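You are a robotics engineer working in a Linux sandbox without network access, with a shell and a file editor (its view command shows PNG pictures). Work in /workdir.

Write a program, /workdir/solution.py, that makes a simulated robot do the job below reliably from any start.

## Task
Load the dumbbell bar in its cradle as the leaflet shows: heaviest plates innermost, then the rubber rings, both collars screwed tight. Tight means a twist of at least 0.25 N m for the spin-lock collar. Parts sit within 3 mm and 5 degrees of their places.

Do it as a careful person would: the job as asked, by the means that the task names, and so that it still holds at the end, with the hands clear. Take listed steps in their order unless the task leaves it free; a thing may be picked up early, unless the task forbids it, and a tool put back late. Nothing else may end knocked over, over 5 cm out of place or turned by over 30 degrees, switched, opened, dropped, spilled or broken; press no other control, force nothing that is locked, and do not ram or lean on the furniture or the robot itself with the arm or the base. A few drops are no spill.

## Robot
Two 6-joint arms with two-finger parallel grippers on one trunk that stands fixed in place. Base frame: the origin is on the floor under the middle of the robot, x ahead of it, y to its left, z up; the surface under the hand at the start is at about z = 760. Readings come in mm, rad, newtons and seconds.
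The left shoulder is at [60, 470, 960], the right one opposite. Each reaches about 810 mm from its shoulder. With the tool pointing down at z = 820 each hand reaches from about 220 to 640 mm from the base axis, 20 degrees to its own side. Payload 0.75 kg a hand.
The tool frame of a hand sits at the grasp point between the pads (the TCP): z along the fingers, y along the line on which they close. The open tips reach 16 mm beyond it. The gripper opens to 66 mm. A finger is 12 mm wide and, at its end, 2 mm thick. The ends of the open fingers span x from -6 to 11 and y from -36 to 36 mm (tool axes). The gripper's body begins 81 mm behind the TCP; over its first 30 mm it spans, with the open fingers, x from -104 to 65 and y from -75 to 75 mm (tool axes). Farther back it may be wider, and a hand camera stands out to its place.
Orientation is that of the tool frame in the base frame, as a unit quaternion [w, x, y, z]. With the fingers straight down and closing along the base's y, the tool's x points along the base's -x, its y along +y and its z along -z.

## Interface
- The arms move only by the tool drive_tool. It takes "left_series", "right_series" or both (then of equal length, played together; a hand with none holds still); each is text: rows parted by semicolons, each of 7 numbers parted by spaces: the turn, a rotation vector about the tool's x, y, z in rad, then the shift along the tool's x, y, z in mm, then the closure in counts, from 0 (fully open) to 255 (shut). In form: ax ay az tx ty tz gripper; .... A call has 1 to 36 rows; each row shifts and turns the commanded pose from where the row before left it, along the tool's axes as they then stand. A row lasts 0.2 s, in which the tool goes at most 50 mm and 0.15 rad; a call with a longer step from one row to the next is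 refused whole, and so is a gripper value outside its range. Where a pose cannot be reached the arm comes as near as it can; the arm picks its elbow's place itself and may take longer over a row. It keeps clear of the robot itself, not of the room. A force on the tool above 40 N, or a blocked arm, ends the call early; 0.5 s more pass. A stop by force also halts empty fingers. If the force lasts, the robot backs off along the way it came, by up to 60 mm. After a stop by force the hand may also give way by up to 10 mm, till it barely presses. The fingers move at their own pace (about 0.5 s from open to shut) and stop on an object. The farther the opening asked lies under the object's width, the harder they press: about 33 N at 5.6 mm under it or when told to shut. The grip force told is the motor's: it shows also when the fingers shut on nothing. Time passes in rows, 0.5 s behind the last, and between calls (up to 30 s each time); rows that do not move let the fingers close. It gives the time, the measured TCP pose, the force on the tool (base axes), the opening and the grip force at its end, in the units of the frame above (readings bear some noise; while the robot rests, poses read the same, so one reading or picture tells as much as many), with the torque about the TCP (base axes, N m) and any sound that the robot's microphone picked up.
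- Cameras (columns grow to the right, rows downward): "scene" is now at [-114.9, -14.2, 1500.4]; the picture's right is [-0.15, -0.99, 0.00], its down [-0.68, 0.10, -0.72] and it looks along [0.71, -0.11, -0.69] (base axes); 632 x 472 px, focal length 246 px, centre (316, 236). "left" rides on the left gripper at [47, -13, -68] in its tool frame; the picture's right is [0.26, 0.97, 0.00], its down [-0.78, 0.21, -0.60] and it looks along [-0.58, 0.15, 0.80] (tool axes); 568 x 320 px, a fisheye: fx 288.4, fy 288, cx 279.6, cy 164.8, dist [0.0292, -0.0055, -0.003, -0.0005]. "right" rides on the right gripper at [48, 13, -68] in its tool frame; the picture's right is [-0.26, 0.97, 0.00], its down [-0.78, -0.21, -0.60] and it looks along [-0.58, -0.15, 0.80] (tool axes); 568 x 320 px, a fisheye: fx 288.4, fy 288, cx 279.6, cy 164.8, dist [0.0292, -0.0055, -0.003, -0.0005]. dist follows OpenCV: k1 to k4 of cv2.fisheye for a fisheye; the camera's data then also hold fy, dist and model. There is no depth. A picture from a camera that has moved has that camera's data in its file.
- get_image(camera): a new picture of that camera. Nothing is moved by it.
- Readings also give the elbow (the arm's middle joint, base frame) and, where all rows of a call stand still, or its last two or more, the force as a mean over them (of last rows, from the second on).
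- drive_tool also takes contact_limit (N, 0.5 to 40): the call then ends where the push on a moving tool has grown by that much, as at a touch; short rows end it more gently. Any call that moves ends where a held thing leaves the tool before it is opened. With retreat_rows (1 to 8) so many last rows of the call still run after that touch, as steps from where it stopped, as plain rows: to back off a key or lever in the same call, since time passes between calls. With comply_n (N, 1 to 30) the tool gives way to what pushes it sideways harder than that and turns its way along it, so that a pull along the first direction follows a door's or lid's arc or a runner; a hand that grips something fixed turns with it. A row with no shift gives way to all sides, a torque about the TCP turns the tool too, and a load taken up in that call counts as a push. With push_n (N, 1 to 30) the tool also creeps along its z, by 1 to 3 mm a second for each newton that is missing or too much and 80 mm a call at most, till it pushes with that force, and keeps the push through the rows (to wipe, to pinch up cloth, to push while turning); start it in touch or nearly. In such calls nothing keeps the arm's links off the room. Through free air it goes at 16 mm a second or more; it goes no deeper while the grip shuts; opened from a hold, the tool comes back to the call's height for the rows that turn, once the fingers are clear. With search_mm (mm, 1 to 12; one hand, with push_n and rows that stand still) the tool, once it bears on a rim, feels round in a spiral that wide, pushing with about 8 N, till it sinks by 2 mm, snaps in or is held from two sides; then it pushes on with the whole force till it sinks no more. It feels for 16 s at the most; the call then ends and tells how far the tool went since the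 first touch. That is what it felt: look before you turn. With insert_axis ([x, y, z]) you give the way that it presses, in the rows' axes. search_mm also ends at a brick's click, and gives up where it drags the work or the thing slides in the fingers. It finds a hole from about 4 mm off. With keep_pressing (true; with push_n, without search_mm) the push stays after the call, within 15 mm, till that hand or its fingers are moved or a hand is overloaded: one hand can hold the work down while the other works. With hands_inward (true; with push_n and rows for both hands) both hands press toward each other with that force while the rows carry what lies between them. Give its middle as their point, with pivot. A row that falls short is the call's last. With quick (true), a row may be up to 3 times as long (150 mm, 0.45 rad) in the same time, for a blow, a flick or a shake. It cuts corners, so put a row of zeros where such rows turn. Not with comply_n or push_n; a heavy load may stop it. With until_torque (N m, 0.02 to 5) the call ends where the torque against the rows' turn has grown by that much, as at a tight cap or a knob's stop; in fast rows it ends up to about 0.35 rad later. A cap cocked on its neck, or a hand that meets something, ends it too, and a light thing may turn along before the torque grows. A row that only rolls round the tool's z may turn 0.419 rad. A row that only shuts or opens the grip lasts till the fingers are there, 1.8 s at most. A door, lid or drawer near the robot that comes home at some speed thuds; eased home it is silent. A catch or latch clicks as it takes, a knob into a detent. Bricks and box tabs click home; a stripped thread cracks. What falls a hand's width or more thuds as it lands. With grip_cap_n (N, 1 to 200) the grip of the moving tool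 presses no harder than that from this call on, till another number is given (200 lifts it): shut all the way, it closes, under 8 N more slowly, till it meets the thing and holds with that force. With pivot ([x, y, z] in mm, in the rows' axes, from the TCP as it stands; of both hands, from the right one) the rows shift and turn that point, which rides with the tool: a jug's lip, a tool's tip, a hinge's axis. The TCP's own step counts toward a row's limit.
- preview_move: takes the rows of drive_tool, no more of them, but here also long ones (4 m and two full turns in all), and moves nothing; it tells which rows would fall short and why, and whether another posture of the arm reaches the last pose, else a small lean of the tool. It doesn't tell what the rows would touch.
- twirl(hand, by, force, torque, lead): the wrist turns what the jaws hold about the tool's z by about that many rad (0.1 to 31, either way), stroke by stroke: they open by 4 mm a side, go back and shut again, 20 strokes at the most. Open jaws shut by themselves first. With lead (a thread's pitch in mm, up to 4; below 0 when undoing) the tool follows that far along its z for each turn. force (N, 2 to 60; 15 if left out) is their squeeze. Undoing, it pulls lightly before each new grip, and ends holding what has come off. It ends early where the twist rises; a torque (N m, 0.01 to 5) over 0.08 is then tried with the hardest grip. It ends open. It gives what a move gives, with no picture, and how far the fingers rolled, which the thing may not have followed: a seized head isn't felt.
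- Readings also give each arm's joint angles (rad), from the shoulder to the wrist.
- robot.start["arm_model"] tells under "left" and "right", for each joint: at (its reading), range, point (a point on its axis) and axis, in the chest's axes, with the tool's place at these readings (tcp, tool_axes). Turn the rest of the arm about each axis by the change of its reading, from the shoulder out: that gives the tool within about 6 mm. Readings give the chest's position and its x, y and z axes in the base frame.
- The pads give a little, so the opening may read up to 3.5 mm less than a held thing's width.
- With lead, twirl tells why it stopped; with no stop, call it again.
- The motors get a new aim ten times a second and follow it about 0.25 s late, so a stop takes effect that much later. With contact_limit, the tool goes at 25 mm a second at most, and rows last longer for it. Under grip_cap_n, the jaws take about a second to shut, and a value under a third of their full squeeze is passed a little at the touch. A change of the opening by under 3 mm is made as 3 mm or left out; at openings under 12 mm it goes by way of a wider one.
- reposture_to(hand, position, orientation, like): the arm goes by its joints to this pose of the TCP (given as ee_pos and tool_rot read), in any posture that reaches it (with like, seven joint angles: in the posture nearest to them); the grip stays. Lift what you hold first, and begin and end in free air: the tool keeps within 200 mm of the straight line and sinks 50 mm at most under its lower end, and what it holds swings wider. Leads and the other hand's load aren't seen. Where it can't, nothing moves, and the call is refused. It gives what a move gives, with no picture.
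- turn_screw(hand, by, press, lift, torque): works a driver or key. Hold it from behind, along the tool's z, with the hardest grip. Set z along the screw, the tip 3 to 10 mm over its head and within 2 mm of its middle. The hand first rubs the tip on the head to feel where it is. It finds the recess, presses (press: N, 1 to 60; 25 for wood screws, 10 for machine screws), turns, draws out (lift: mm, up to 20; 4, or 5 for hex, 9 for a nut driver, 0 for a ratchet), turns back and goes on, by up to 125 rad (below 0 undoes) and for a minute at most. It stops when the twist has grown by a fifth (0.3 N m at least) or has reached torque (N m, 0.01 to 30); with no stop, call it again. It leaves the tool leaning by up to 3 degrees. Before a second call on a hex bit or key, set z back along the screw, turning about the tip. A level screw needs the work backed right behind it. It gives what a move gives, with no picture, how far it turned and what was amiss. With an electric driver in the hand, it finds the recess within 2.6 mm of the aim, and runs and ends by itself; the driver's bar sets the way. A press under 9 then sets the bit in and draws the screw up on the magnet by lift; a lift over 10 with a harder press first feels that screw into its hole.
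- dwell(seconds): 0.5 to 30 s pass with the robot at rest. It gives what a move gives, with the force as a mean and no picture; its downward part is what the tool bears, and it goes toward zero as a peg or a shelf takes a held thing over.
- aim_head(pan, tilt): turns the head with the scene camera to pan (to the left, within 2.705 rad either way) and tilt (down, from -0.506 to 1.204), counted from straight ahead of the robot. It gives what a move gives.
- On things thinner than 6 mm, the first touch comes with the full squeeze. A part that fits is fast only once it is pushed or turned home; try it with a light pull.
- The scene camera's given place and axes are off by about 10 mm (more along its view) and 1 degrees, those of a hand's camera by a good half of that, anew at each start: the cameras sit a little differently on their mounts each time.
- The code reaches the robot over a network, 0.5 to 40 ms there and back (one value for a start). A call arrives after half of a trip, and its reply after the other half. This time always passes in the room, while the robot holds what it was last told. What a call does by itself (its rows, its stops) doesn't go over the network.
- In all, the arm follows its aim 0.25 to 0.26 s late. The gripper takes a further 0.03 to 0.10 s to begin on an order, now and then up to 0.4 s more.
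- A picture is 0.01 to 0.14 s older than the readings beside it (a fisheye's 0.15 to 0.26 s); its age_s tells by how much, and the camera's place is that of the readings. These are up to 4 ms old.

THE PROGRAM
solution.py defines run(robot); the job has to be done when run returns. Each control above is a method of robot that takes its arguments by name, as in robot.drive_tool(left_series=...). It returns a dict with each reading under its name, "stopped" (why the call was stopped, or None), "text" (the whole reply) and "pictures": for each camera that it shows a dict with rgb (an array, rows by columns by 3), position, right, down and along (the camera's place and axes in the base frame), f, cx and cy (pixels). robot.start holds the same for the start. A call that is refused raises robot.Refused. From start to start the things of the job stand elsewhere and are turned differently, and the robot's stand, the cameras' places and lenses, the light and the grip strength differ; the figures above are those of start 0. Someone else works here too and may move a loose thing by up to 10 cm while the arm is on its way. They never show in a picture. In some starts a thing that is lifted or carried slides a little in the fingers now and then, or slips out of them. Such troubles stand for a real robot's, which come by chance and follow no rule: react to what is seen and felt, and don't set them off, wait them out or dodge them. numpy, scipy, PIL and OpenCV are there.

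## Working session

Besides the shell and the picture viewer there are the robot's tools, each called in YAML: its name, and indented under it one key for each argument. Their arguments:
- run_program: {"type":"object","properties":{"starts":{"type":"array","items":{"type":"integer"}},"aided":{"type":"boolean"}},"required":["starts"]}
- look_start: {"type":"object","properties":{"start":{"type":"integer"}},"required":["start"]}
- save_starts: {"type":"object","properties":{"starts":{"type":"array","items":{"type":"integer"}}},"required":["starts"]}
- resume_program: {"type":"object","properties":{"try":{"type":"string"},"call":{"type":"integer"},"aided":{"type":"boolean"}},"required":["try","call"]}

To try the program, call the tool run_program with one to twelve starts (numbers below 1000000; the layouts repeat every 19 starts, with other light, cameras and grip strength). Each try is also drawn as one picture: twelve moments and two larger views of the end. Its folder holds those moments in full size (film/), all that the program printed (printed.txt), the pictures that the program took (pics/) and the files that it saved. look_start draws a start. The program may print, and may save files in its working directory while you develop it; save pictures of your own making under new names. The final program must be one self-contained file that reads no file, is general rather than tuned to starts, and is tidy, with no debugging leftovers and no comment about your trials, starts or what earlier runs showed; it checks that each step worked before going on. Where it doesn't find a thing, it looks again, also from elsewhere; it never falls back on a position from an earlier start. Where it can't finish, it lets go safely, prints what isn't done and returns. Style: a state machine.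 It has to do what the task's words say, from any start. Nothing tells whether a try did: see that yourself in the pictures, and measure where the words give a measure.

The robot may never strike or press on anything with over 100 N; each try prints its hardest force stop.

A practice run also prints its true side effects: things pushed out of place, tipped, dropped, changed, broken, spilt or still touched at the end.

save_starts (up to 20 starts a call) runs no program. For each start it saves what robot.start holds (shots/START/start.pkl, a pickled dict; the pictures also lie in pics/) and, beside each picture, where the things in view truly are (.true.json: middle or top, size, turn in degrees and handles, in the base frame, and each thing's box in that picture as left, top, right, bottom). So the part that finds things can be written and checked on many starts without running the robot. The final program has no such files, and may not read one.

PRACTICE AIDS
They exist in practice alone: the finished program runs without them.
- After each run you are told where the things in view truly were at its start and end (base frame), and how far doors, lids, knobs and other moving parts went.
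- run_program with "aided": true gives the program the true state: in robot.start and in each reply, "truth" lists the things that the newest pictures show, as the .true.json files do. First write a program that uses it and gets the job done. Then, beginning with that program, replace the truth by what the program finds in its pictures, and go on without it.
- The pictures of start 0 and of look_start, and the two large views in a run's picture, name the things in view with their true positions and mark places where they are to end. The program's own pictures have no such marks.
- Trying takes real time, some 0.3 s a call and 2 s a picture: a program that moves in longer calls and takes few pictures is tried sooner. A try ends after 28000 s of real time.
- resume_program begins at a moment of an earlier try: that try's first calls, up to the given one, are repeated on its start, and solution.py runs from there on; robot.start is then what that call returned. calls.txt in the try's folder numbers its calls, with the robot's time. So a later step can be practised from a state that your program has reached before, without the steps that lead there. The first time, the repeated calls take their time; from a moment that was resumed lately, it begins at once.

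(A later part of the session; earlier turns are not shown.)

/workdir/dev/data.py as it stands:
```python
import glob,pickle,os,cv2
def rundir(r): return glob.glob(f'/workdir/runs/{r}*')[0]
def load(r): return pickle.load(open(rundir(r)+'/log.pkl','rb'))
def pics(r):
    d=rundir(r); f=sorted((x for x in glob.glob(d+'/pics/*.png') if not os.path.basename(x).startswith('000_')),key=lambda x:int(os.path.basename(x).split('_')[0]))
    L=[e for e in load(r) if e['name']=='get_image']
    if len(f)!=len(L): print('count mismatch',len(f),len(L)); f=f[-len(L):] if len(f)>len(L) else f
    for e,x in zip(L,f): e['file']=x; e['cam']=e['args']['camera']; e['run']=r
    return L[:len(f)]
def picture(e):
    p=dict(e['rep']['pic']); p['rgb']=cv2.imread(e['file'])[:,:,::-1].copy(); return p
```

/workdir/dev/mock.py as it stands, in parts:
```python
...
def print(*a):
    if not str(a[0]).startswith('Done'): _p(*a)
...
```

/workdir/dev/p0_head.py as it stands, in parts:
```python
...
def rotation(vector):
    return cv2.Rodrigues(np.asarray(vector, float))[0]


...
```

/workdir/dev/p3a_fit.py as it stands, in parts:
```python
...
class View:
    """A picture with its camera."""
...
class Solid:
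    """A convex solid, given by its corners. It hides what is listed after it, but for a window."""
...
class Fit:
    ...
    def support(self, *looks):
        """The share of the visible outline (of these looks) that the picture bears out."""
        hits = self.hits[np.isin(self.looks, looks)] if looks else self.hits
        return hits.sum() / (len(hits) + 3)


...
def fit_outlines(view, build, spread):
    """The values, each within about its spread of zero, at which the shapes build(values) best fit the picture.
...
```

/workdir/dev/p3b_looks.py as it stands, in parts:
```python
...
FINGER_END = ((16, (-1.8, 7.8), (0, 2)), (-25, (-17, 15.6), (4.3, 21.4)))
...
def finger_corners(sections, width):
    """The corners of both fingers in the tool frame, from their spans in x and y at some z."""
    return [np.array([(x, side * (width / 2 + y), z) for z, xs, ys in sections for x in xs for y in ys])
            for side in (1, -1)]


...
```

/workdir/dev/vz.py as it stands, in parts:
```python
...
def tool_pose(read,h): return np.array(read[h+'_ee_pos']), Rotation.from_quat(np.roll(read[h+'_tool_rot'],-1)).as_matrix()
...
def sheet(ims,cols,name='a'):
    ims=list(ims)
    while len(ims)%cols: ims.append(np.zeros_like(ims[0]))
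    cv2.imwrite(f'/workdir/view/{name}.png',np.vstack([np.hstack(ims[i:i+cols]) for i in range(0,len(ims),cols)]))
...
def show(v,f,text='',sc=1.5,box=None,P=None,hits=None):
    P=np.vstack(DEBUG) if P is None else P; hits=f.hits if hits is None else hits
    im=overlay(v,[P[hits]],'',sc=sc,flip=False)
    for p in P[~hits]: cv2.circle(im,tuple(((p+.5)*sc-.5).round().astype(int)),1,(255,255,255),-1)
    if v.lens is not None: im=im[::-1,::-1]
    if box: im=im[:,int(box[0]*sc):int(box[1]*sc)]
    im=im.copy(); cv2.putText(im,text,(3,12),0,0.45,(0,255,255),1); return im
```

```bash
cd /workdir; grep -h "calib" runs/025_start*/out.txt | cut -c1-200; cat dev/vz.py | head -60; cat dev/replay.py; ls runs/025_start6/pics | head -12
```

```text
   calib [(array([3.4, 4.2, 2.3]), '0.61/215 bla0.61'), (array([3.4, 4.4, 2.6]), '0.61/212 bla0.61'), (array([3.4, 4.5, 2.8]), '0.66/207 bla0.66')]
   calib [(array([ 0.3,  2.6, -7.5]), '0.67/233 bla0.67'), (array([ 0.2,  2.6, -7.2]), '0.67/229 bla0.67'), (array([ 0.3,  2.7, -7.1]), '0.64/222 bla0.64')]
   calib [(array([-1.6,  1.2, -2.7]), '0.66/220 bla0.66'), (array([-1. ,  1.3, -3.1]), '0.64/219 bla0.64'), (array([-1.3,  1.3, -2.5]), '0.59/213 bla0.59')]
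   calib [(array([  2.9,   3.2, -11.6]), '0.68/250 bla0.68'), (array([  3.1,   3.3, -11.6]), '0.67/246 bla0.67'), (array([  3. ,   3.2, -11.3]), '0.68/237 bla0.68')]
   calib [(array([ -2.9,   2.4, -10.4]), '0.66/231 bla0.66'), (array([ -2.6,   2.4, -10.3]), '0.62/228 bla0.62'), (array([ -2.5,   2.5, -10.4]), '0.59/222 bla0.59')]
   calib [(array([2.8, 4.9, 4.3]), '0.64/212 bla0.64'), (array([2.7, 4.7, 4.6]), '0.66/210 bla0.66'), (array([2.8, 4.8, 4.8]), '0.66/205 bla0.66')]
   calib [(array([ 5.1, -0.8, -0.7]), '0.60/231 bla0.60'), (array([ 5.2, -0.7, -0.5]), '0.64/226 bla0.64'), (array([ 5.2, -1.1, -0.5]), '0.65/220 bla0.65')]
   calib [(array([-0.2,  2.2, -8.2]), '0.67/235 bla0.67'), (array([-0.4,  2.4, -7.2]), '0.67/230 bla0.67'), (array([-0.1,  2.4, -7.7]), '0.64/225 bla0.64')]
   calib [(array([ 1.6, -1.3, -2.8]), '0.58/231 bla0.58'), (array([ 2.4, -0.8, -3.9]), '0.64/228 bla0.64'), (array([ 2.4, -1.3, -3.6]), '0.68/222 bla0.68')]
   calib [(array([  8. ,  -2.1, -11.8]), '0.66/257 bla0.66'), (array([  7.7,  -2.2, -10.5]), '0.66/250 bla0.66'), (array([  8. ,  -2.1, -10.8]), '0.64/242 bla0.64')]
   calib [(array([  4.9,  -1.2, -12.1]), '0.61/257 bla0.61'), (array([  5.5,  -1. , -12.8]), '0.61/254 bla0.61'), (array([  5.4,  -1.4, -12.4]), '0.68/235 bla0.68')]
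   calib [(array([-1.3,  1. , -0.5]), '0.65/220 bla0.65'), (array([-1.1,  1. , -0.6]), '0.66/215 bla0.66'), (array([-1.1,  1.1, -0.2]), '0.68/210 bla0.68')]
   calib [(array([ 0.2, -0.2,  4.1]), '0.66/209 bla0.66'), (array([-0. , -0.2,  5.2]), '0.64/205 bla0.64'), (array([ 0.2, -0.3,  5. ]), '0.62/202 bla0.62')]
   calib [(array([-8.4,  3.6,  9.8]), '0.61/207 bla0.61'), (array([-9.1,  4.4, 11.5]), '0.56/204 bla0.56'), (array([-8.2, -0.6, 10.7]), '0.51/199 bla0.51')]
   calib [(array([-5.4,  5.1,  1. ]), '0.60/206 bla0.60'), (array([-5.6,  5.1,  1.2]), '0.61/203 bla0.61'), (array([-5.2,  5.7,  0.7]), '0.64/201 bla0.64')]
   calib [(array([-4.4,  0.2,  2. ]), '0.65/209 bla0.65'), (array([-4.2,  0.3,  2.3]), '0.67/205 bla0.67'), (array([-4.2,  0.4,  2.7]), '0.68/200 bla0.68')]
   calib [(array([-4.5,  3.4,  5.9]), '0.65/199 bla0.65'), (array([-4.9,  3.9,  7.2]), '0.62/195 bla0.62'), (array([-4.8,  4.1,  7.3]), '0.60/191 bla0.60')]
   calib [(array([-3.2, -4.3, -1.2]), '0.67/212 bla0.67'), (array([-2.8, -5.2, -1.3]), '0.67/209 bla0.67'), (array([-3. , -4.9, -0.5]), '0.68/204 bla0.68')]
   calib [(array([ 1. , -8. , -4.3]), '0.66/229 bla0.66'), (array([ 1.2, -8. , -4.2]), '0.67/226 bla0.67'), (array([ 1. , -7.9, -3.8]), '0.62/218 bla0.62')]
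   calib [(array([10.3,  6.1, -9.6]), '0.47/264 bla0.47'), (array([10.5,  7.5, -8.5]), '0.43/250 bla0.43'), (array([10.8,  8.9, -9.1]), '0.44/235 bla0.44')]
   calib [(array([-3. ,  1.8, -5. ]), '0.66/219 bla0.66'), (array([-3.1,  1.9, -4.4]), '0.61/215 bla0.61'), (array([-2.8,  2. , -4.5]), '0.63/211 bla0.63')]
   calib [(array([-4.1,  1. ,  2.6]), '0.66/205 bla0.66'), (array([-4.6,  0.8,  3.4]), '0.67/201 bla0.67'), (array([-4.6,  1.1,  3.9]), '0.67/197 bla0.67')]
   calib [(array([-3.3, -4.8, -0.1]), '0.65/215 bla0.65'), (array([-3.6, -4.6,  1. ]), '0.65/211 bla0.65'), (array([-3.6, -5. ,  1.1]), '0.62/205 bla0.62')]
   calib [(array([  5.8,   2. , -12.6]), '0.66/262 bla0.66'), (array([  6.2,   2.1, -12.8]), '0.67/255 bla0.67'), (array([  6.3,   1.9, -12.7]), '0.65/241 bla0.65')]
import sys,os; sys.path.insert(0,'/workdir/dev')
from data import *
from scipy.ndimage import gaussian_filter1d, maximum_filter1d, correlate1d
DEBUG=[]
def log(*a): pass
for f in ('p0_head','p1_motion','p2_things','p3a_fit','p3b_looks','p3c_eyes'):
    if os.path.exists(f'/workdir/dev/{f}.py'): exec(compile(open(f'/workdir/dev/{f}.py').read(),f+'.py','exec'))
np.set_printoptions(precision=1,suppress=True,linewidth=220)
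def tool_pose(read,h): return np.array(read[h+'_ee_pos']), Rotation.from_quat(np.roll(read[h+'_tool_rot'],-1)).as_matrix()
def overlay(view,pts,text='',sc=1.0,flip=True,crop=None):
    im=cv2.resize(view.rgb[:,:,::-1].astype(np.uint8),None,fx=sc,fy=sc,interpolation=cv2.INTER_CUBIC if sc>=1 else cv2.INTER_AREA)
    for P in pts:
        for p in (P+0.5)*sc-0.5:
            x,y=int(round(p[0])),int(round(p[1]))
            if 0<=x<im.shape[1] and 0<=y<im.shape[0]: im[y,x]=(255,0,255); im[y,max(x-1,0)]=(255,255,0)
    if flip: im=im[::-1,::-1].copy()
    if crop: im=im[int(crop[1]*sc):int(crop[3]*sc),int(crop[0]*sc):int(crop[2]*sc)].copy()
    cv2.putText(im,text,(3,12),0,0.4,(0,255,255),1); return im
def sheet(ims,cols,name='a'):
    ims=list(ims)
    while len(ims)%cols: ims.append(np.zeros_like(ims[0]))
    cv2.imwrite(f'/workdir/view/{name}.png',np.vstack([np.hstack(ims[i:i+cols]) for i in range(0,len(ims),cols)]))
_P,CAL=pickle.load(open('/workdir/dev/fing.pkl','rb'))
KIND={k.name:k for k in ORDER}
def startno(r): return int(rundir(r).split('start')[1])
def hview(e):
    v=View(picture(e)); h=e['cam']; p,R=tool_pose(e['rep']['read'],h); w=e['rep']['read'][h+'_grip_width']; c=CAL[(startno(e['run']),h)]
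    Rot=rotation(R@c[3:]); v.axes=v.axes@Rot; v.origin=v.origin-Rot.T@R@c[:3]; v.p,v.R,v.w=p,R,w
    v.fingers=[Solid(p+c@R.T) for sec in (FINGER_END,FINGER_ROOT) for c in finger_corners(sec,w)]
    v.block(v.fingers); v.tcp,v.tool=p,R
    return v
def tkind(e):
    for k in ORDER:
        if e['tag'].endswith(' '+k.name): return k
def truth_part(e,k,p):
    name={RING:'rubber ring',COLLAR:'spin-lock collar'}.get(k,'change plate')
    c=[t for t in e['rep']['truth'] if t['name']==name and abs(t['size'][0]-2*k.radius)<2]
    return np.array(min(c,key=lambda t:norm(t['centre']-p))['centre']) if c else None
def truth_bar(e):
    b=[t for t in e['rep']['truth'] if t['name']=='dumbbell bar']
    if not b: return None
    b=b[0]; a=np.radians(b['yaw']); u=np.array([np.cos(a),np.sin(a),0]); u*=np.sign(u[1])*(1 if e['cam']=='left' else -1)
    B=np.array(b['centre']); loaded={}
    for k in ORDER:
        c=truth_part(e,k,B+u*110)
        if c is not None and norm(across(c-B,u))<4 and 0<(c-B)@u<150: loaded[k]=(c-B)@u
    return B+u*BAR_HALF,u,loaded
RUNS=['012','014_start0','014_start2','014_start11','014_start13']
def select(rx,runs=RUNS):
    import re
    return [e for r in runs for e in pics(r) if e['cam']!='scene' and re.search(rx,e['cam']+' '+e['tag'])]
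def with_G(keys,x,fn):
    old={k:G[k] for k in keys}
    for k,d in zip(keys,x): G[k]=old[k]+d
    try: return fn()
    finally: G.update(old)
def show(v,f,text='',sc=1.5,box=None,P=None,hits=None):
    P=np.vstack(DEBUG) if P is None else P; hits=f.hits if hits is None else hits
    im=overlay(v,[P[hits]],'',sc=sc,flip=False)
    for p in P[~hits]: cv2.circle(im,tuple(((p+.5)*sc-.5).round().astype(int)),1,(255,255,255),-1)
import vz,sys,copy,time
from vz import *
LOOK={k.look:k for k in ORDER}
def heavy(x):
    if isinstance(x,tuple) and x and isinstance(x[0],str):
        if x[0]=='Part': return Part(LOOK[x[1]],x[2].copy(),x[3].copy())
        if x[0]=='End':
            e=End(None,x[1]['side'])
            for k,v in x[1].items(): setattr(e,k,{LOOK[a]:heavy(b) for a,b in v.items()} if isinstance(v,dict) else copy.deepcopy(v))
            return e
    return x
_c={}
def data(r):
    if r not in _c:
        d=rundir(r); _c[r]=({e['n']:e for e in pics(r)},pickle.load(open(d+'/mounts.pkl','rb')),pickle.load(open(d+'/vis.pkl','rb')) if os.path.exists(d+'/vis.pkl') else None)
    return _c[r]
def view_of(r,n):
    P,M,_=data(r); e=P[n]; v=HandView(picture(e),*M[e['cam']],e['rep']['read'][e['cam']+'_grip_width']); v.block(v.fingers); return v,e
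LAST=[]
_fo=fit_outlines
def fo(v,b,s):
    f=_fo(v,b,s); LAST.append((f,np.vstack(DEBUG) if DEBUG else np.zeros((0,2)))); return f
vz.fit_outlines=fo
def redo(r,n):
    """repeat the vision calls made on picture n; gives view, list of (name,result)"""
    v,e=view_of(r,n); out=[]; LAST.clear()
    class E(Eyes):
        def look(s,arm): return v
    for rec in data(r)[2]:
        if rec['n']!=n: continue
        a=[heavy(x) for x in rec['args']]
        try:
            if rec['name'] in('find','refine'):
                a[1].arm=type('A',(),dict(name=e['cam'])); res=getattr(E(None),rec['name'])(*a[1:],**rec['kw'])
            elif rec['name']=='fit_held': res=Eyes.fit_held(v,*a[1:])
            else: a[1].arm=type('A',(),dict(name=e['cam'])); Eyes.fit_bar(v,*a[1:],**rec['kw']); res=a[1]
        except Trouble as t: res=str(t)
        out.append((rec,res))
    return v,e,out
def sup(f): return f'{f.support():.2f}/{len(f.hits)} ' + ' '.join(f'{l[:3]}{f.support(l):.2f}' for l in sorted(set(f.looks)))
if __name__=='__main__':
    ims=[]
    for a in sys.argv[1:]:
        r,ns=a.split(':')
        for n in map(int,ns.split(',')):
            v,e,out=redo(r,n); print(r,n,e['tag'],[sup(f) for f,_ in LAST],[x if isinstance(x,str) else getattr(x,'centre',getattr(x,'tip',None)) for _,x in out])
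            F=LAST if out[-1][0]['name']!='fit_bar' or len(out)==1 else [max(LAST[:-1],key=lambda x:x[0].support()),LAST[-1]]
            if out[-1][0]['name']!='fit_bar' and F: F=[max(F,key=lambda x:x[0].support())]
            ims.append(show(v,None,f'{r} {n} {e["tag"]}',1.4,None,np.vstack([np.zeros((0,2))]+[p for _,p in F]),np.concatenate([np.zeros(0,bool)]+[f.hits for f,_ in F])))
    sheet(ims,2)
000_left.json
000_left.png
000_right.json
000_right.png
000_scene.json
000_scene.png
004_left.json
004_left.png
007_left.json
007_left.png
009_left.json
009_left.png
```

```bash
cd /workdir/dev; sed -n 60,80p vz.py; cat data.py; cat > cal1.py <<'E'
from vz import *
import sys
def cviews(r,h):
    es=[e for e in pics(r) if e['cam']==h and e['tag'].startswith('wake')][:3]; out=[]
    for e in es:
        v=View(picture(e)); tcp,tool=tool_pose(e['rep']['read'],h)
        v.origin,v.axes=tool.T@(v.origin-tcp),v.axes@tool; v.w=e['rep']['read'][h+'_grip_width']; out.append(v)
    return out
def cbuild(v):
    def build(values):
        return [Solid((c-v.origin)@rotation(values[3:]).T+v.origin+values[:3],"black") for c in finger_corners(FINGER_END,v.w)]
    return build
if __name__=='__main__':
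    ims=[]
    for a in sys.argv[1:]:
        r,h=a.split(':')
        for v in cviews(r,h):
            f=fit_outlines(v,cbuild(v),[5,4,7,.008,.008,.008]); print(a,v.w,f.values[:3],f.values[3:]*57.3,f.support(),f.merit)
            ims.append(show(v,f,a,1.0))
    sheet(ims,3)
E
export OMP_NUM_THREADS=1 OPENBLAS_NUM_THREADS=1; grep -l "\-8.4,  3.6" ../runs/025*/out.txt; python3 cal1.py 025_start6:right 025_start3:right 025_start6:left
```

```text
    for p in P[~hits]: cv2.circle(im,tuple(((p+.5)*sc-.5).round().astype(int)),1,(255,255,255),-1)
    if v.lens is not None: im=im[::-1,::-1]
    if box: im=im[:,int(box[0]*sc):int(box[1]*sc)]
    im=im.copy(); cv2.putText(im,text,(3,12),0,0.45,(0,255,255),1); return im
import glob,pickle,os,cv2
def rundir(r): return glob.glob(f'/workdir/runs/{r}*')[0]
def load(r): return pickle.load(open(rundir(r)+'/log.pkl','rb'))
def pics(r):
    d=rundir(r); f=sorted((x for x in glob.glob(d+'/pics/*.png') if not os.path.basename(x).startswith('000_')),key=lambda x:int(os.path.basename(x).split('_')[0]))
    L=[e for e in load(r) if e['name']=='get_image']
    if len(f)!=len(L): print('count mismatch',len(f),len(L)); f=f[-len(L):] if len(f)>len(L) else f
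    for e,x in zip(L,f): e['file']=x; e['cam']=e['args']['camera']; e['run']=r
    return L[:len(f)]
def picture(e):
    p=dict(e['rep']['pic']); p['rgb']=cv2.imread(e['file'])[:,:,::-1].copy(); return p
../runs/025_start3/out.txt
025_start6:right 30.0 [ 10.8   6.  -10.9] [-0.3  0.   1.3] 0.46441947565543074 11.098016756919396
025_start6:right 47.9 [ 11.7   6.6 -11.5] [-0.6 -0.2  1.2] 0.4716981132075472 10.149273606475433
025_start6:right 66.0 [10.3  9.7 -6.9] [-0.2 -0.2  1.6] 0.42857142857142855 2.4424166273490027
025_start3:right 29.9 [-8.5  3.6 10. ] [-0.3 -0.   0.7] 0.6 22.939250999637864
025_start3:right 48.1 [-9.2  4.4 11.8] [-0.1 -0.   0.8] 0.5853658536585366 19.121233865766207
025_start3:right 66.0 [-6.8 -1.7  7.1] [ 0.1  0.  -1.7] 0.5238095238095238 9.25072653886909
025_start6:left 30.0 [ 1.1 -7.9 -4.2] [0.1 0.  0.1] 0.6594827586206896 45.77688371193669
025_start6:left 47.9 [ 1.2 -7.9 -4.2] [ 0.1 -0.   0.1] 0.6681222707423581 43.9811642282546
025_start6:left 66.0 [ 1.1 -8.  -3.5] [-0. -0.  0.] 0.6199095022624435 36.83109395248477
```

View /workdir/view/a.png

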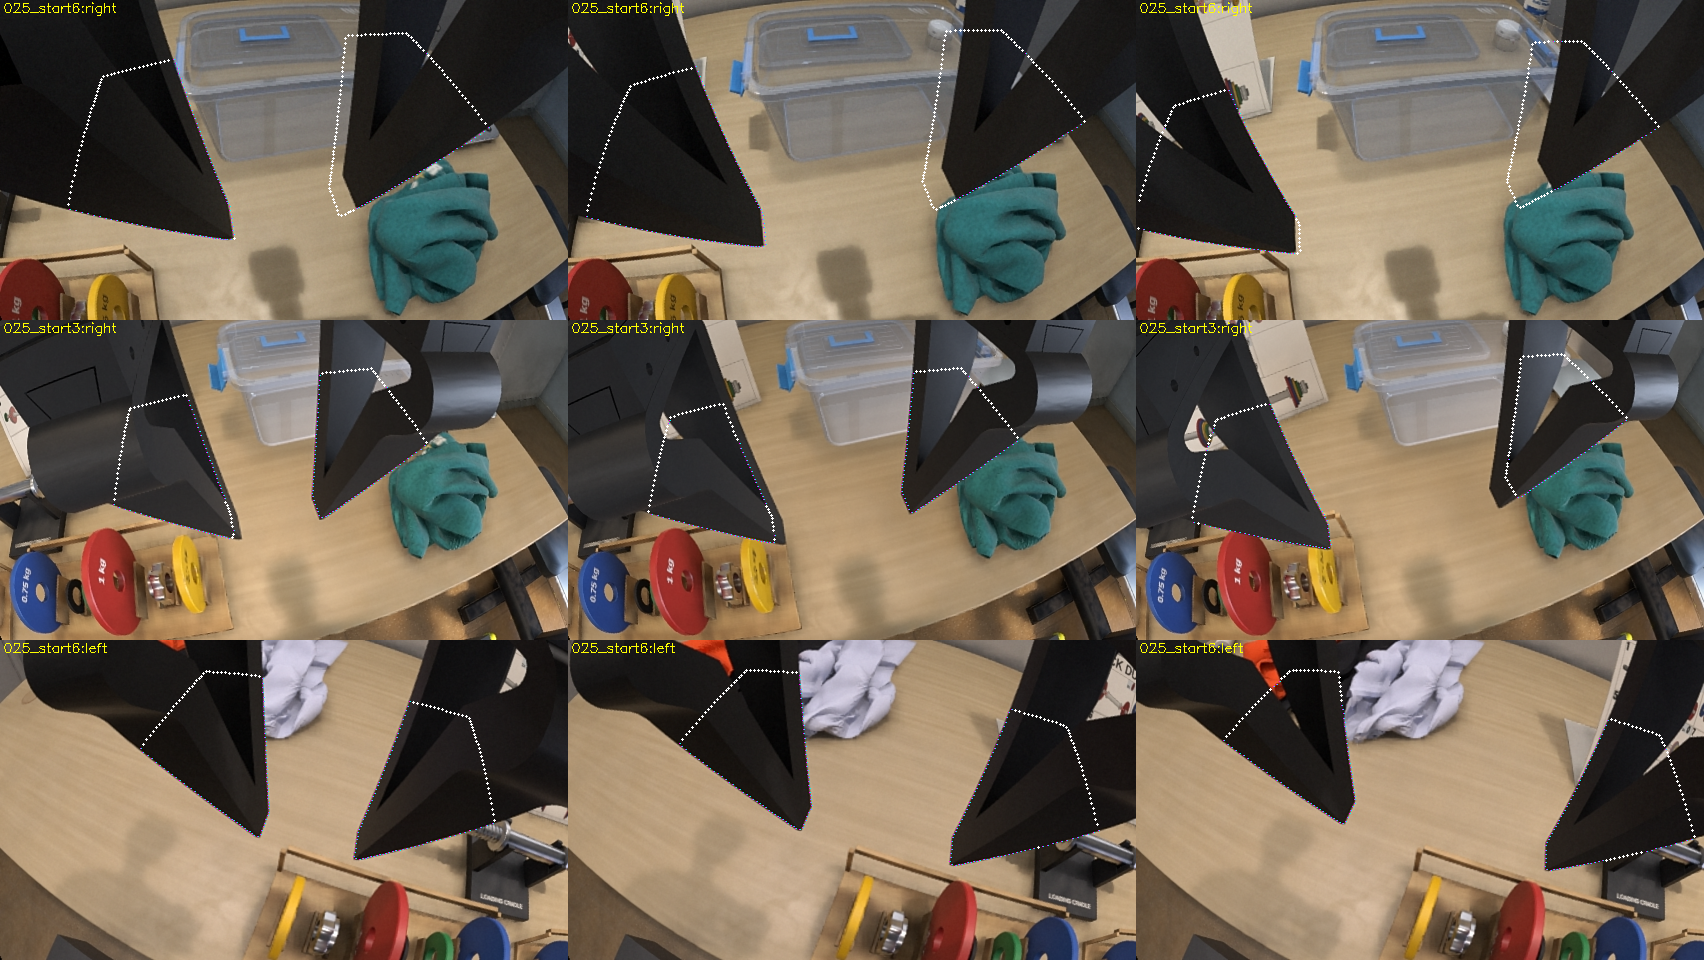

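```bash
cd /workdir; ls shots | tr '\n' ' '; ls shots/0 shots/0/pics
```

```text
0 1 10 11 12 13 14 15 16 17 18 2 3 4 5 6 7 8 9 shots/0:
pics
start.pkl

shots/0/pics:
000_left.json
000_left.png
000_left.true.json
000_right.json
000_right.png
000_right.true.json
000_scene.json
000_scene.png
000_scene.true.json
```

```bash
cd /workdir/dev; cat > cal2.py <<'E'
from cal1 import *
import time,glob
def mfit(v,guess):
    def build(values):
        values=values+guess
        return [Solid((c-v.origin)@rotation(values[3:]).T+v.origin+values[:3],"black") for c in finger_corners(FINGER_END,v.w)]
    f=fit_outlines(v,build,[4,4,4,.008,.008,.008]); f.values=f.values+guess; return f
if __name__=='__main__':
  for a in sys.argv[1:]:
    r,h=a.split(':')
    for v in cviews(r,h):
        t=time.time()
        fs=[mfit(v,np.r_[v.axes[2]*d,0,0,0]) for d in (-24,-16,-8,0,8,16,24)]
        b=max(fs,key=lambda f:f.support())
        print(a,v.w,[f'{f.support():.2f}' for f in fs],b.values[:3],b.values[3:]*57.3,f'{b.values[:3]@v.axes[2]:.1f} {time.time()-t:.1f}s')
E
export OMP_NUM_THREADS=1 OPENBLAS_NUM_THREADS=1; python3 cal2.py 025_start6:right 025_start3:right 025_start6:left 025_start13:right
```

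```text
025_start6:right 30.0 ['0.71', '0.71', '0.46', '0.44', '0.28', '0.27', '0.18'] [ 14.5   4.3 -21.7] [-0.2  0.2  0.2] -26.5 2.6s
025_start6:right 47.9 ['0.72', '0.73', '0.47', '0.42', '0.28', '0.28', '0.05'] [ 14.9   4.3 -21.7] [-0.2  0.   0.2] -26.7 2.1s
025_start6:right 66.0 ['0.78', '0.78', '0.53', '0.32', '0.27', '0.27', '0.01'] [ 14.9   4.3 -21.8] [-0.2 -0.   0.2] -26.8 1.9s
025_start3:right 29.9 ['0.38', '0.37', '0.36', '0.60', '0.66', '0.66', '0.65'] [-11.1   1.4  17.4] [-0.1 -0.1 -0.3] 20.1 3.7s
025_start3:right 48.1 ['0.37', '0.41', '0.36', '0.59', '0.64', '0.65', '0.65'] [-11.7   1.3  19.5] [-0.1 -0.1 -0.3] 22.2 3.4s
025_start3:right 66.0 ['0.42', '0.38', '0.35', '0.58', '0.68', '0.68', '0.68'] [-11.2   1.6  19. ] [-0.1 -0.1 -0.4] 21.5 3.2s
025_start6:left 30.0 ['0.56', '0.66', '0.66', '0.66', '0.66', '0.66', '0.34'] [ 1.1 -7.9 -4.3] [0.1 0.  0.1] -5.3 2.1s
025_start6:left 47.9 ['0.67', '0.67', '0.66', '0.66', '0.67', '0.46', '0.31'] [ 1.2 -8.  -4.2] [ 0.1 -0.   0.1] -5.3 1.9s
025_start6:left 66.0 ['0.62', '0.61', '0.62', '0.63', '0.62', '0.43', '0.28'] [ 1.1 -7.9 -3.6] [ 0.  -0.1  0. ] -4.7 1.5s
025_start13:right 30.0 ['0.63', '0.67', '0.67', '0.66', '0.67', '0.66', '0.30'] [-0.2  2.2 -8.3] [-0.2 -0.1  0.2] -6.8 2.2s
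025_start13:right 48.1 ['0.50', '0.67', '0.67', '0.67', '0.67', '0.48', '0.29'] [-0.3  2.3 -7.5] [-0.2 -0.2  0.3] -6.2 2.1s
025_start13:right 65.9 ['0.49', '0.65', '0.64', '0.64', '0.65', '0.45', '0.30'] [ 0.   2.2 -8. ] [-0.2 -0.3  0.3] -6.8 2.4s
```

save_starts:
  starts: [100,101,102,103,104,105,106,107,108,109,110,111,112,113,114,115,116,117,118,119]

```text
shots/100: start.pkl, pics/000_scene.true.json, pics/000_right.true.json, pics/000_left.true.json
shots/101: start.pkl, pics/000_scene.true.json, pics/000_right.true.json, pics/000_left.true.json
shots/102: start.pkl, pics/000_scene.true.json, pics/000_right.true.json, pics/000_left.true.json
shots/103: start.pkl, pics/000_scene.true.json, pics/000_right.true.json, pics/000_left.true.json
shots/104: start.pkl, pics/000_scene.true.json, pics/000_right.true.json, pics/000_left.true.json
shots/105: start.pkl, pics/000_scene.true.json, pics/000_right.true.json, pics/000_left.true.json
shots/106: start.pkl, pics/000_scene.true.json, pics/000_right.true.json, pics/000_left.true.json
shots/107: start.pkl, pics/000_scene.true.json, pics/000_right.true.json, pics/000_left.true.json
shots/108: start.pkl, pics/000_scene.true.json, pics/000_right.true.json, pics/000_left.true.json
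shots/109: start.pkl, pics/000_scene.true.json, pics/000_right.true.json, pics/000_left.true.json
shots/110: start.pkl, pics/000_scene.true.json, pics/000_right.true.json, pics/000_left.true.json
shots/111: start.pkl, pics/000_scene.true.json, pics/000_right.true.json, pics/000_left.true.json
shots/112: start.pkl, pics/000_scene.true.json, pics/000_right.true.json, pics/000_left.true.json
shots/113: start.pkl, pics/000_scene.true.json, pics/000_right.true.json, pics/000_left.true.json
shots/114: start.pkl, pics/000_scene.true.json, pics/000_right.true.json, pics/000_left.true.json
shots/115: start.pkl, pics/000_scene.true.json, pics/000_right.true.json, pics/000_left.true.json
shots/116: start.pkl, pics/000_scene.true.json, pics/000_right.true.json, pics/000_left.true.json
shots/117: start.pkl, pics/000_scene.true.json, pics/000_right.true.json, pics/000_left.true.json
shots/118: start.pkl, pics/000_scene.true.json, pics/000_right.true.json, pics/000_left.true.json
shots/119: start.pkl, pics/000_scene.true.json, pics/000_right.true.json, pics/000_left.true.json
```

save_starts:
  starts: [120,121,122,123,124,125,126,127,128,129,130,131,132,133,134,135,136,137,138,139]

```text
shots/120: start.pkl, pics/000_scene.true.json, pics/000_right.true.json, pics/000_left.true.json
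shots/121: start.pkl, pics/000_scene.true.json, pics/000_right.true.json, pics/000_left.true.json
shots/122: start.pkl, pics/000_scene.true.json, pics/000_right.true.json, pics/000_left.true.json
shots/123: start.pkl, pics/000_scene.true.json, pics/000_right.true.json, pics/000_left.true.json
shots/124: start.pkl, pics/000_scene.true.json, pics/000_right.true.json, pics/000_left.true.json
shots/125: start.pkl, pics/000_scene.true.json, pics/000_right.true.json, pics/000_left.true.json
shots/126: start.pkl, pics/000_scene.true.json, pics/000_right.true.json, pics/000_left.true.json
shots/127: start.pkl, pics/000_scene.true.json, pics/000_right.true.json, pics/000_left.true.json
shots/128: start.pkl, pics/000_scene.true.json, pics/000_right.true.json, pics/000_left.true.json
shots/129: start.pkl, pics/000_scene.true.json, pics/000_right.true.json, pics/000_left.true.json
shots/130: start.pkl, pics/000_scene.true.json, pics/000_right.true.json, pics/000_left.true.json
shots/131: start.pkl, pics/000_scene.true.json, pics/000_right.true.json, pics/000_left.true.json
shots/132: start.pkl, pics/000_scene.true.json, pics/000_right.true.json, pics/000_left.true.json
shots/133: start.pkl, pics/000_scene.true.json, pics/000_right.true.json, pics/000_left.true.json
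shots/134: start.pkl, pics/000_scene.true.json, pics/000_right.true.json, pics/000_left.true.json
shots/135: start.pkl, pics/000_scene.true.json, pics/000_right.true.json, pics/000_left.true.json
shots/136: start.pkl, pics/000_scene.true.json, pics/000_right.true.json, pics/000_left.true.json
shots/137: start.pkl, pics/000_scene.true.json, pics/000_right.true.json, pics/000_left.true.json
shots/138: start.pkl, pics/000_scene.true.json, pics/000_right.true.json, pics/000_left.true.json
shots/139: start.pkl, pics/000_scene.true.json, pics/000_right.true.json, pics/000_left.true.json
```

```bash
cd /workdir/dev; cat > cal3.py <<'E'
from cal2 import *
from multiprocessing import Pool
def sview(s,h):
    S=pickle.load(open(f'/workdir/shots/{s}/start.pkl','rb')); v=View(S['pictures'][h]); tcp,tool=tool_pose(S,h)
    v.origin,v.axes=tool.T@(v.origin-tcp),v.axes@tool; v.w=S[h+'_grip_width']; return v
def job(a):
    v=sview(*a); fs=[mfit(v,np.r_[v.axes[2]*d,0,0,0]) for d in (-36,-24,-12,0,12,24,36)]
    b=max(fs,key=lambda f:f.support()); return a,[f.support() for f in fs],v.axes@b.values[:3],b.values[3:]*57.3
if __name__=='__main__':
    R=Pool(2).map(job,[(s,h) for s in list(range(19))+list(range(100,140)) for h in ('left','right')])
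    for a,s,x,r in R:
        if abs(x[2])>15 or max(s)<0.6: print(a,np.round(s,2).tolist(),x,r)
    X=np.array([np.r_[x,r] for a,s,x,r in R]); np.set_printoptions(precision=2); print(X.mean(0),X.std(0),X.min(0),X.max(0)); print(np.sort([max(s) for a,s,x,r in R]))
E
export OMP_NUM_THREADS=1 OPENBLAS_NUM_THREADS=1; time python3 cal3.py
```

```text
(1, 'left') [0.38, 0.54, 0.59, 0.59, 0.59, 0.32, 0.34] [ 1.   2.7 -0.7] [-0.1  0.5  0.1]
(3, 'right') [0.13, 0.33, 0.3, 0.59, 0.61, 0.6, 0.42] [ 4.1 -2.6 21.6] [-0.  -0.  -0.4]
(5, 'left') [0.29, 0.33, 0.48, 0.58, 0.58, 0.57, 0.3] [ 2.7 -0.1  9.6] [-0.3  0.3  0.5]
(6, 'right') [0.76, 0.76, 0.49, 0.37, 0.34, 0.14, 0.06] [  0.4   0.8 -26.5] [-0.2  0.1  0.3]
(8, 'left') [0.31, 0.45, 0.57, 0.58, 0.58, 0.39, 0.31] [-5.4  1.1  2.6] [0.3 0.2 0.2]
(18, 'left') [0.31, 0.42, 0.58, 0.58, 0.58, 0.35, 0.35] [-2.9 -0.   2.6] [-0.  -0.   0.1]
(107, 'left') [0.38, 0.37, 0.36, 0.52, 0.59, 0.59, 0.6] [ 2.9 -2.1 17.3] [0.2 0.3 0.2]
(108, 'right') [0.56, 0.65, 0.66, 0.64, 0.3, 0.33, 0.03] [ -0.4   0.6 -15.7] [-0.2 -0.1 -0.1]
(113, 'left') [0.32, 0.39, 0.54, 0.56, 0.57, 0.39, 0.33] [-0.7  2.2  3.3] [ 0.2  0.2 -0.2]
(115, 'left') [0.44, 0.42, 0.59, 0.59, 0.43, 0.26, 0.25] [ 5.7  2.5 -6.9] [ 0.4  0.4 -0.3]
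(119, 'left') [0.56, 0.65, 0.65, 0.49, 0.13, 0.09, 0.12] [  6.3  -3.6 -17.8] [0.  0.4 0.2]
(119, 'right') [0.72, 0.71, 0.71, 0.48, 0.39, 0.17, 0.17] [  0.3   0.8 -20.7] [ 0.1 -0.1  0. ]
(120, 'left') [0.39, 0.45, 0.53, 0.55, 0.58, 0.41, 0.24] [ 5.  -0.7  4.9] [ 0.2  0.1 -0. ]
(125, 'left') [0.38, 0.36, 0.57, 0.58, 0.59, 0.35, 0.08] [ 1.6 -5.   0.7] [-0.5  0.1  0.5]
(126, 'left') [0.5, 0.66, 0.62, 0.63, 0.46, 0.35, 0.09] [  7.4   6.  -20. ] [0.3 0.5 1.7]
(131, 'right') [0.7, 0.71, 0.7, 0.71, 0.39, 0.2, 0.2] [ -0.    6.4 -17.4] [ 0.1  0.  -0.2]
(132, 'right') [0.64, 0.64, 0.64, 0.41, 0.43, 0.27, 0.23] [ -1.6   4.2 -15.7] [ 0.3  0.1 -0.7]
[ 0.3   0.38 -1.42 -0.    0.06  0.04] [3.62 3.31 8.22 0.24 0.26 0.4 ] [ -9.03  -7.07 -26.46  -0.6   -0.74  -0.69] [11.    8.5  21.6   0.67  0.81  1.74]
[0.57 0.58 0.58 0.58 0.58 0.59 0.59 0.59 0.6  0.6  0.6  0.61 0.61 0.61 0.61 0.61 0.61 0.61 0.61 0.61 0.61 0.62 0.62 0.62 0.62 0.63 0.63 0.63 0.63 0.63 0.63 0.63 0.63 0.63 0.63 0.63 0.64 0.64 0.64 0.64 0.64 0.64 0.64
 0.64 0.64 0.64 0.64 0.64 0.64 0.64 0.64 0.64 0.64 0.64 0.64 0.65 0.65 0.65 0.65 0.65 0.65 0.65 0.65 0.65 0.65 0.65 0.65 0.65 0.65 0.65 0.65 0.65 0.65 0.65 0.65 0.65 0.66 0.66 0.66 0.66 0.66 0.66 0.66 0.66 0.66 0.66
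 0.66 0.66 0.66 0.66 0.66 0.67 0.67 0.67 0.67 0.67 0.67 0.67 0.67 0.67 0.67 0.67 0.67 0.67 0.67 0.67 0.67 0.68 0.68 0.68 0.68 0.69 0.7  0.71 0.71 0.71 0.72 0.76]
real	1m46.089s
user	3m27.565s
sys	0m0.569s
```

```bash
cd /workdir; grep -v "      press" runs/025_start11/out.txt | cut -c1-200 | awk '/sight_bar right 1 kg/{f=1} f' | head -80; cat dev/ex7.py; cat dev/jl.py
```

```text
== call 72 t=87 real=131 sight_bar right 1 kg plate
   bar #74 moved [-3.3  2.  -7.5] err [ 5.2  6.6 -7.9] ax [ -1.3 -57.    0.7] slack [] true [] | 0.73/391 bla0.88 met0.57 rib0.57 thr0.78
== call 74 t=91 real=138 find right 1 kg plate
   find #76 moved [-4.   1.1  3.6] err [5.7 0.8 3.8] n [ -1.  -57.    0.4] | 0.81/146 met0.82 red0.78
== call 76 t=96 real=144 grasp right 1 kg plate
   refine #78 moved [-0.9  6.8  2.2] err [4.8 7.6 6. ] n [  0.1 -57.   -1.1] | 0.84/127 met0.88 red0.79
   refine #81 moved [-3.  -3.7 -2.1] err [1.8 3.9 3.9] n [ -1.6 -57.    1.8] | 0.94/149 met0.84 red0.95
== call 84 t=104 real=159 lift right 1 kg plate
   held #86 w=9.9 [19.1 -0.  38.9] n [0.2 0.  0.1] err [0.6 6.6 4.3] | 0.70/159 met0.75 red0.66 ; 0.71/158 met0.73 red0.69 ; 0.63/140 met0.59 red0.63 ; 0.58/129 met0.66 red0.53 ; 0.33/98 met0.75 red0.
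== call 86 t=106 real=166 carry right 1 kg plate
== call 89 t=113 real=181 aim right 1 kg plate
   held #90 w=9.9 [19.1 -0.1 38.9] n [-0.  -0.  -0.1] err [-1.6  8.9  6.2] | 0.78/159 met0.73 red0.78 ; 0.80/158 met0.70 red0.81 ; 0.69/139 met0.83 red0.62 ; 0.49/119 met0.52 red0.47 ; 0.42/111 met0.4
   bar #90 moved [-8.4  2.1 14.4] err [-3.2  8.6  6.5] ax [ -0.3 -57.   -0.7] slack [] true [] | 0.69/142 met0.86 rib0.59 thr0.55
   held #92 w=9.9 [18.7 -0.2 39.1] n [-0.1 -0.  -0. ] err [-1.5  9.2  6.8] | 0.77/159 met0.80 red0.74 ; 0.76/158 met0.75 red0.75 ; 0.60/139 met0.83 red0.50 ; 0.50/122 met0.53 red0.47 ; 0.43/109 met0.3
   bar #92 moved [0.9 0.1 0.2] err [-2.3  8.8  6.7] ax [  0.3 -57.   -0.6] slack [] true [] | 0.83/182 met0.83 rib0.83 thr0.69
   held #96 w=9.9 [19.1 -0.1 39. ] n [0.1 0.  0. ] err [-2.2  9.1  6.1] | 0.81/159 met0.75 red0.82
   bar #96 moved [ 0.4 -0.1 -0.2] err [-1.9  8.6  6.5] ax [  0.  -57.   -0.8] slack [] true [] | 0.83/190 met0.90 rib0.81 thr0.65
== call 96 t=120 real=200 thread right 1 kg plate
== call 109 t=133 real=221 push right 1 kg plate
   bar #112 moved [ -3.   -6.  -11.5] err [-4.9  2.6 -5.1] ax [ -0.3 -57.    2. ] slack [24.9] true [24.] | 0.91/229 met0.83 red0.96
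   bar #127 moved [-0.6 -0.7  0.3] err [-5.5  2.  -4.8] ax [ -0.6 -57.    2.1] slack [0.4] true [0.] | 0.92/211 met0.84 red0.97
== call 128 t=155 real=253 step_done right 1 kg plate
== call 129 t=159 real=257 sight_bar left 0.75 kg plate
   bar #131 moved [6.3 3.8 4.4] err [ 2.1  2.5 -0.7] ax [-1.3 57.   0.8] slack [2.2] true [0.] | 0.78/396 bla0.65 met0.91 red0.82 rib0.51 thr0.89
== call 131 t=163 real=263 find left 0.75 kg plate
   find #133 moved [ 6.9 -4.6  2.9] err [7.6 0.5 3.3] n [-1.5 57.   0.4] | 0.78/132 blu0.75 met0.77
== call 133 t=168 real=268 grasp left 0.75 kg plate
   refine #135 moved [-6.7 -9.6  0.5] err [ 1.  -9.1  3.8] n [-0.3 57.  -1.6] | 0.84/144 blu0.80 met0.86
   refine #138 moved [-1.9  0.5 -1.7] err [-0.9 -8.6  2.1] n [ 0.2 57.  -1.3] | 0.87/168 blu0.83 met0.91
== call 142 t=179 real=284 lift left 0.75 kg plate
   held #144 w=9.9 [16.5  0.2 34.9] n [-0.3 -0.  -0.3] err [-0.9 -8.3  2.3] | 0.76/189 blu0.70 met0.89 ; 0.77/189 blu0.71 met0.89 ; 0.65/181 blu0.60 met0.76 ; 0.27/146 blu0.22 met0.36 ; 0.38/126 blu0.
== call 144 t=180 real=290 carry left 0.75 kg plate
== call 147 t=186 real=302 aim left 0.75 kg plate
   held #148 w=9.9 [16.3  0.2 34.9] n [0.1 0.  0. ] err [ 0.8 -3.4  1.3] | 0.72/188 blu0.66 met0.87 ; 0.71/188 blu0.64 met0.89 ; 0.74/185 blu0.68 met0.89 ; 0.21/147 blu0.16 met0.33 ; 0.25/135 blu0.18 
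   bar #148 moved [-2.5 -7.4  3.4] err [-0.4 -4.9  2.8] ax [-1.8 57.   1.1] slack [1.7] true [0.] | 0.63/231 met0.64 red0.92 rib0.54 thr0.51
   held #150 w=9.9 [16.4  0.2 35. ] n [-0.  0.  0.] err [ 0.8 -4.2  1.7] | 0.77/189 blu0.72 met0.87 ; 0.76/188 blu0.70 met0.89 ; 0.74/185 blu0.69 met0.87 ; 0.21/147 blu0.18 met0.29 ; 0.29/134 blu0.25 
   bar #150 moved [ 2.3  0.9 -1.3] err [ 1.9 -4.   1.5] ax [-0.3 57.  -0.2] slack [1.3] true [0.] | 0.76/230 met0.76 red0.88 rib0.68 thr0.75
   held #153 w=9.9 [16.3  0.1 35. ] n [0.  0.  0.1] err [ 0.8 -4.2  1.8] | 0.69/189 blu0.61 met0.87 ; 0.67/189 blu0.58 met0.89 ; 0.69/185 blu0.61 met0.87 ; 0.27/142 blu0.15 met0.53 ; 0.23/134 blu0.10 
   bar #153 moved [-0.5 -0.8 -0.7] err [ 1.3 -4.8  0.8] ax [-0.4 57.  -0.1] slack [1.1] true [0.] | 0.82/190 met0.12 red0.90 rib0.79 thr0.81
== call 154 t=196 real=326 thread left 0.75 kg plate
== call 167 t=208 real=349 push left 0.75 kg plate
   bar #170 moved [-5.3  2.6 -6.3] err [-3.9 -2.1 -5.5] ax [-0.4 57.   2.1] slack [ 2.2 26.1] true [ 0. 26.] | 0.88/254 blu0.92 met0.84 red0.25
   bar #184 moved [0.4 1.  0.6] err [-3.6 -1.1 -4.9] ax [-0.4 57.   1.5] slack [-0.6  1.2] true [0. 0.] | 0.93/296 blu0.98 met0.81 red0.96
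== call 185 t=229 real=385 step_done left 0.75 kg plate
== call 186 t=233 real=388 sight_bar right 0.75 kg plate
   bar #188 moved [ 7.7 -4.4  4.1] err [ 2.2 -2.5 -0.7] ax [ -1.6 -56.9   3.4] slack [-3.] true [0.] | 0.64/401 bla0.33 met0.69 red0.86 rib0.45 thr0.67
== call 188 t=237 real=394 find right 0.75 kg plate
   find #190 moved [ 4.8 -3.9  4.8] err [7.4 1.2 4.4] n [ -1.8 -57.    0. ] | 0.82/130 blu0.80 met0.81
== call 190 t=242 real=400 grasp right 0.75 kg plate
VARIANT 11 45
   refine #192 moved [-4.5  5.7  4. ] err [2.9 7.  8.5] n [ -0.5 -57.   -1.8] | 0.82/129 blu0.78 met0.84
   refine #195 moved [-2.1 -2.2 -2.7] err [0.8 4.8 5.7] n [ -2.1 -57.    0.7] | 0.90/141 blu0.93 met0.77
== call 200 t=253 real=414 lift right 0.75 kg plate
   held #202 w=9.9 [22.1 -0.4 36.5] n [2.  0.  0.3] err [-2.7  7.9  2.6] | 0.60/156 blu0.59 met0.60 ; 0.64/153 blu0.66 met0.56 ; 0.68/145 blu0.70 met0.59 ; 0.59/120 blu0.58 met0.56 ; 0.44/98 blu0.44 m
== call 202 t=254 real=420 carry right 0.75 kg plate
== call 205 t=263 real=438 aim right 0.75 kg plate
   held #206 w=9.9 [26.8 -0.4 31.1] n [-0.2 -0.  -0.3] err [-4.5 14.7  2.9] | 0.65/140 blu0.58 met0.81 ; 0.63/138 blu0.55 met0.81 ; 0.65/128 blu0.61 met0.70 ; 0.49/101 blu0.37 met0.87 ; 0.45/96 blu0.3
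!! TROUBLE the 0.75 kg plate has slid in the fingers | part [483, -41, 875] y-4 t90 bar [475, 170, 850] y-90 t0 cradle [475, 170, 812] y-90 t0 holder [308, -30, 797] y-90 t0
== call 206 t=263 real=440 recover right 0.75 kg plate
== call 206 t=263 real=440 put_back right 0.75 kg plate
!! TROUBLE the right arm was stopped: out of reach | part [309, 79, 854] y-10 t86 bar [475, 170, 850] y-90 t0 cradle [475, 170, 812] y-90 t0 holder [308, -30, 797] y-90 t0
== call 225 t=280 real=481 recover right 0.75 kg plate
== call 225 t=280 real=481 put_back right 0.75 kg plate
!! TROUBLE the right arm was stopped: out of reach | part [311, 73, 862] y-12 t85 bar [475, 170, 850] y-90 t0 cradle [475, 170, 812] y-90 t0 holder [308, -30, 797] y-90 t0
== call 255 t=301 real=532 recover right 0.75 kg plate
== call 255 t=301 real=532 put_back right 0.75 kg plate
!! TROUBLE the right arm cannot reach [198.  98. 882.] | part [310, 86, 853] y-14 t82 bar [475, 170, 850] y-90 t0 cradle [475, 170, 812] y-90 t0 holder [308, -30, 797] y-90 t0
== call 296 t=333 real=617 recover right 0.75 kg plate
!! TROUBLE the right arm cannot reach [198.  98. 878.] | part [310, 87, 853] y-15 t81 bar [475, 170, 850] y-90 t0 cradle [475, 170, 812] y-90 t0 holder [308, -30, 797] y-90 t0
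== call 298 t=335 real=623 recover right 0.75 kg plate
!! TROUBLE the right arm was stopped: out of reach | part [310, 85, 853] y-11 t83 bar [475, 170, 850] y-90 t0 cradle [475, 170, 812] y-90 t0 holder [308, -30, 797] y-90 t0
== call 301 t=338 real=631 recover right 0.75 kg plate
!! TROUBLE the right arm was stopped: out of reach | part [310, 88, 852] y-6 t80 bar [475, 170, 850] y-90 t0 cradle [475, 170, 812] y-90 t0 holder [308, -30, 797] y-90 t0
== call 304 t=341 real=639 give_up right 0.75 kg plate
!! TROUBLE the right arm was stopped: out of reach | part [310, 83, 853] y10 t86 bar [475, 170, 850] y-90 t0 cradle [475, 170, 812] y-90 t0 holder [308, -30, 797] y-90 t0
== call 307 t=345 real=649 give_up right 0.75 kg plate
== end call 307 real=649
import os
_S = int(os.getcwd().split('start')[-1]) if 'start' in os.getcwd() else 0
_V = (35, 28, 15, 45)[_S % 4]
_pf = Job.pitch_for
def _pitch(self, places, axis, spot, best=36):
    if self.state == 'grasp' and self.kind is BLUE and self.end.side < 0: log('VARIANT', _S, _V); return side_grip(axis, _V)
    return _pf(self, places, axis, spot, best)
Job.pitch_for = _pitch
_sd = Job.step_done
def _done(self):
    if self.kind is BLUE and self.end.side < 0:
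        arm, end = self.arm, self.end; tool = fork_grip(end.axis, 45)
        arm.move(end.point(BAR_HALF + 25) + UP * 15, tool, FINGERTIPS, pace=20)
        origin = end.point(end.loaded[BLUE] + 10) + UP * 4
        arm.move(origin, tool, FINGERTIPS, pace=10, within=2); log('FIRM')
        self.slide(FINGERTIPS, tool, origin, -end.outward, 5 + end.slack + 2, 1.5, 7)
        return None
    return _sd(self)
Job.step_done = _done
import sys; sys.path.insert(0,'/workdir/dev')
from data import *
import numpy as np
np.set_printoptions(precision=3,suppress=True,linewidth=220)
r,h,a,b=sys.argv[1],sys.argv[2],int(sys.argv[3]),int(sys.argv[4])
for e in load(r):
    p=e['rep']
    if a<=e['n']<=b and h+'_ee_pos' in p:
        q=np.array(p[h+'_joint angles'])[[0,1,3,4,5,6]]
        print(e['n'],e['tag'][:8],p[h+'_ee_pos'],q,p[h+'_ft_force'],p[h+'_moment'],p[h+'_grip_width'],'STOP' if p.get('stopped') else '')
```

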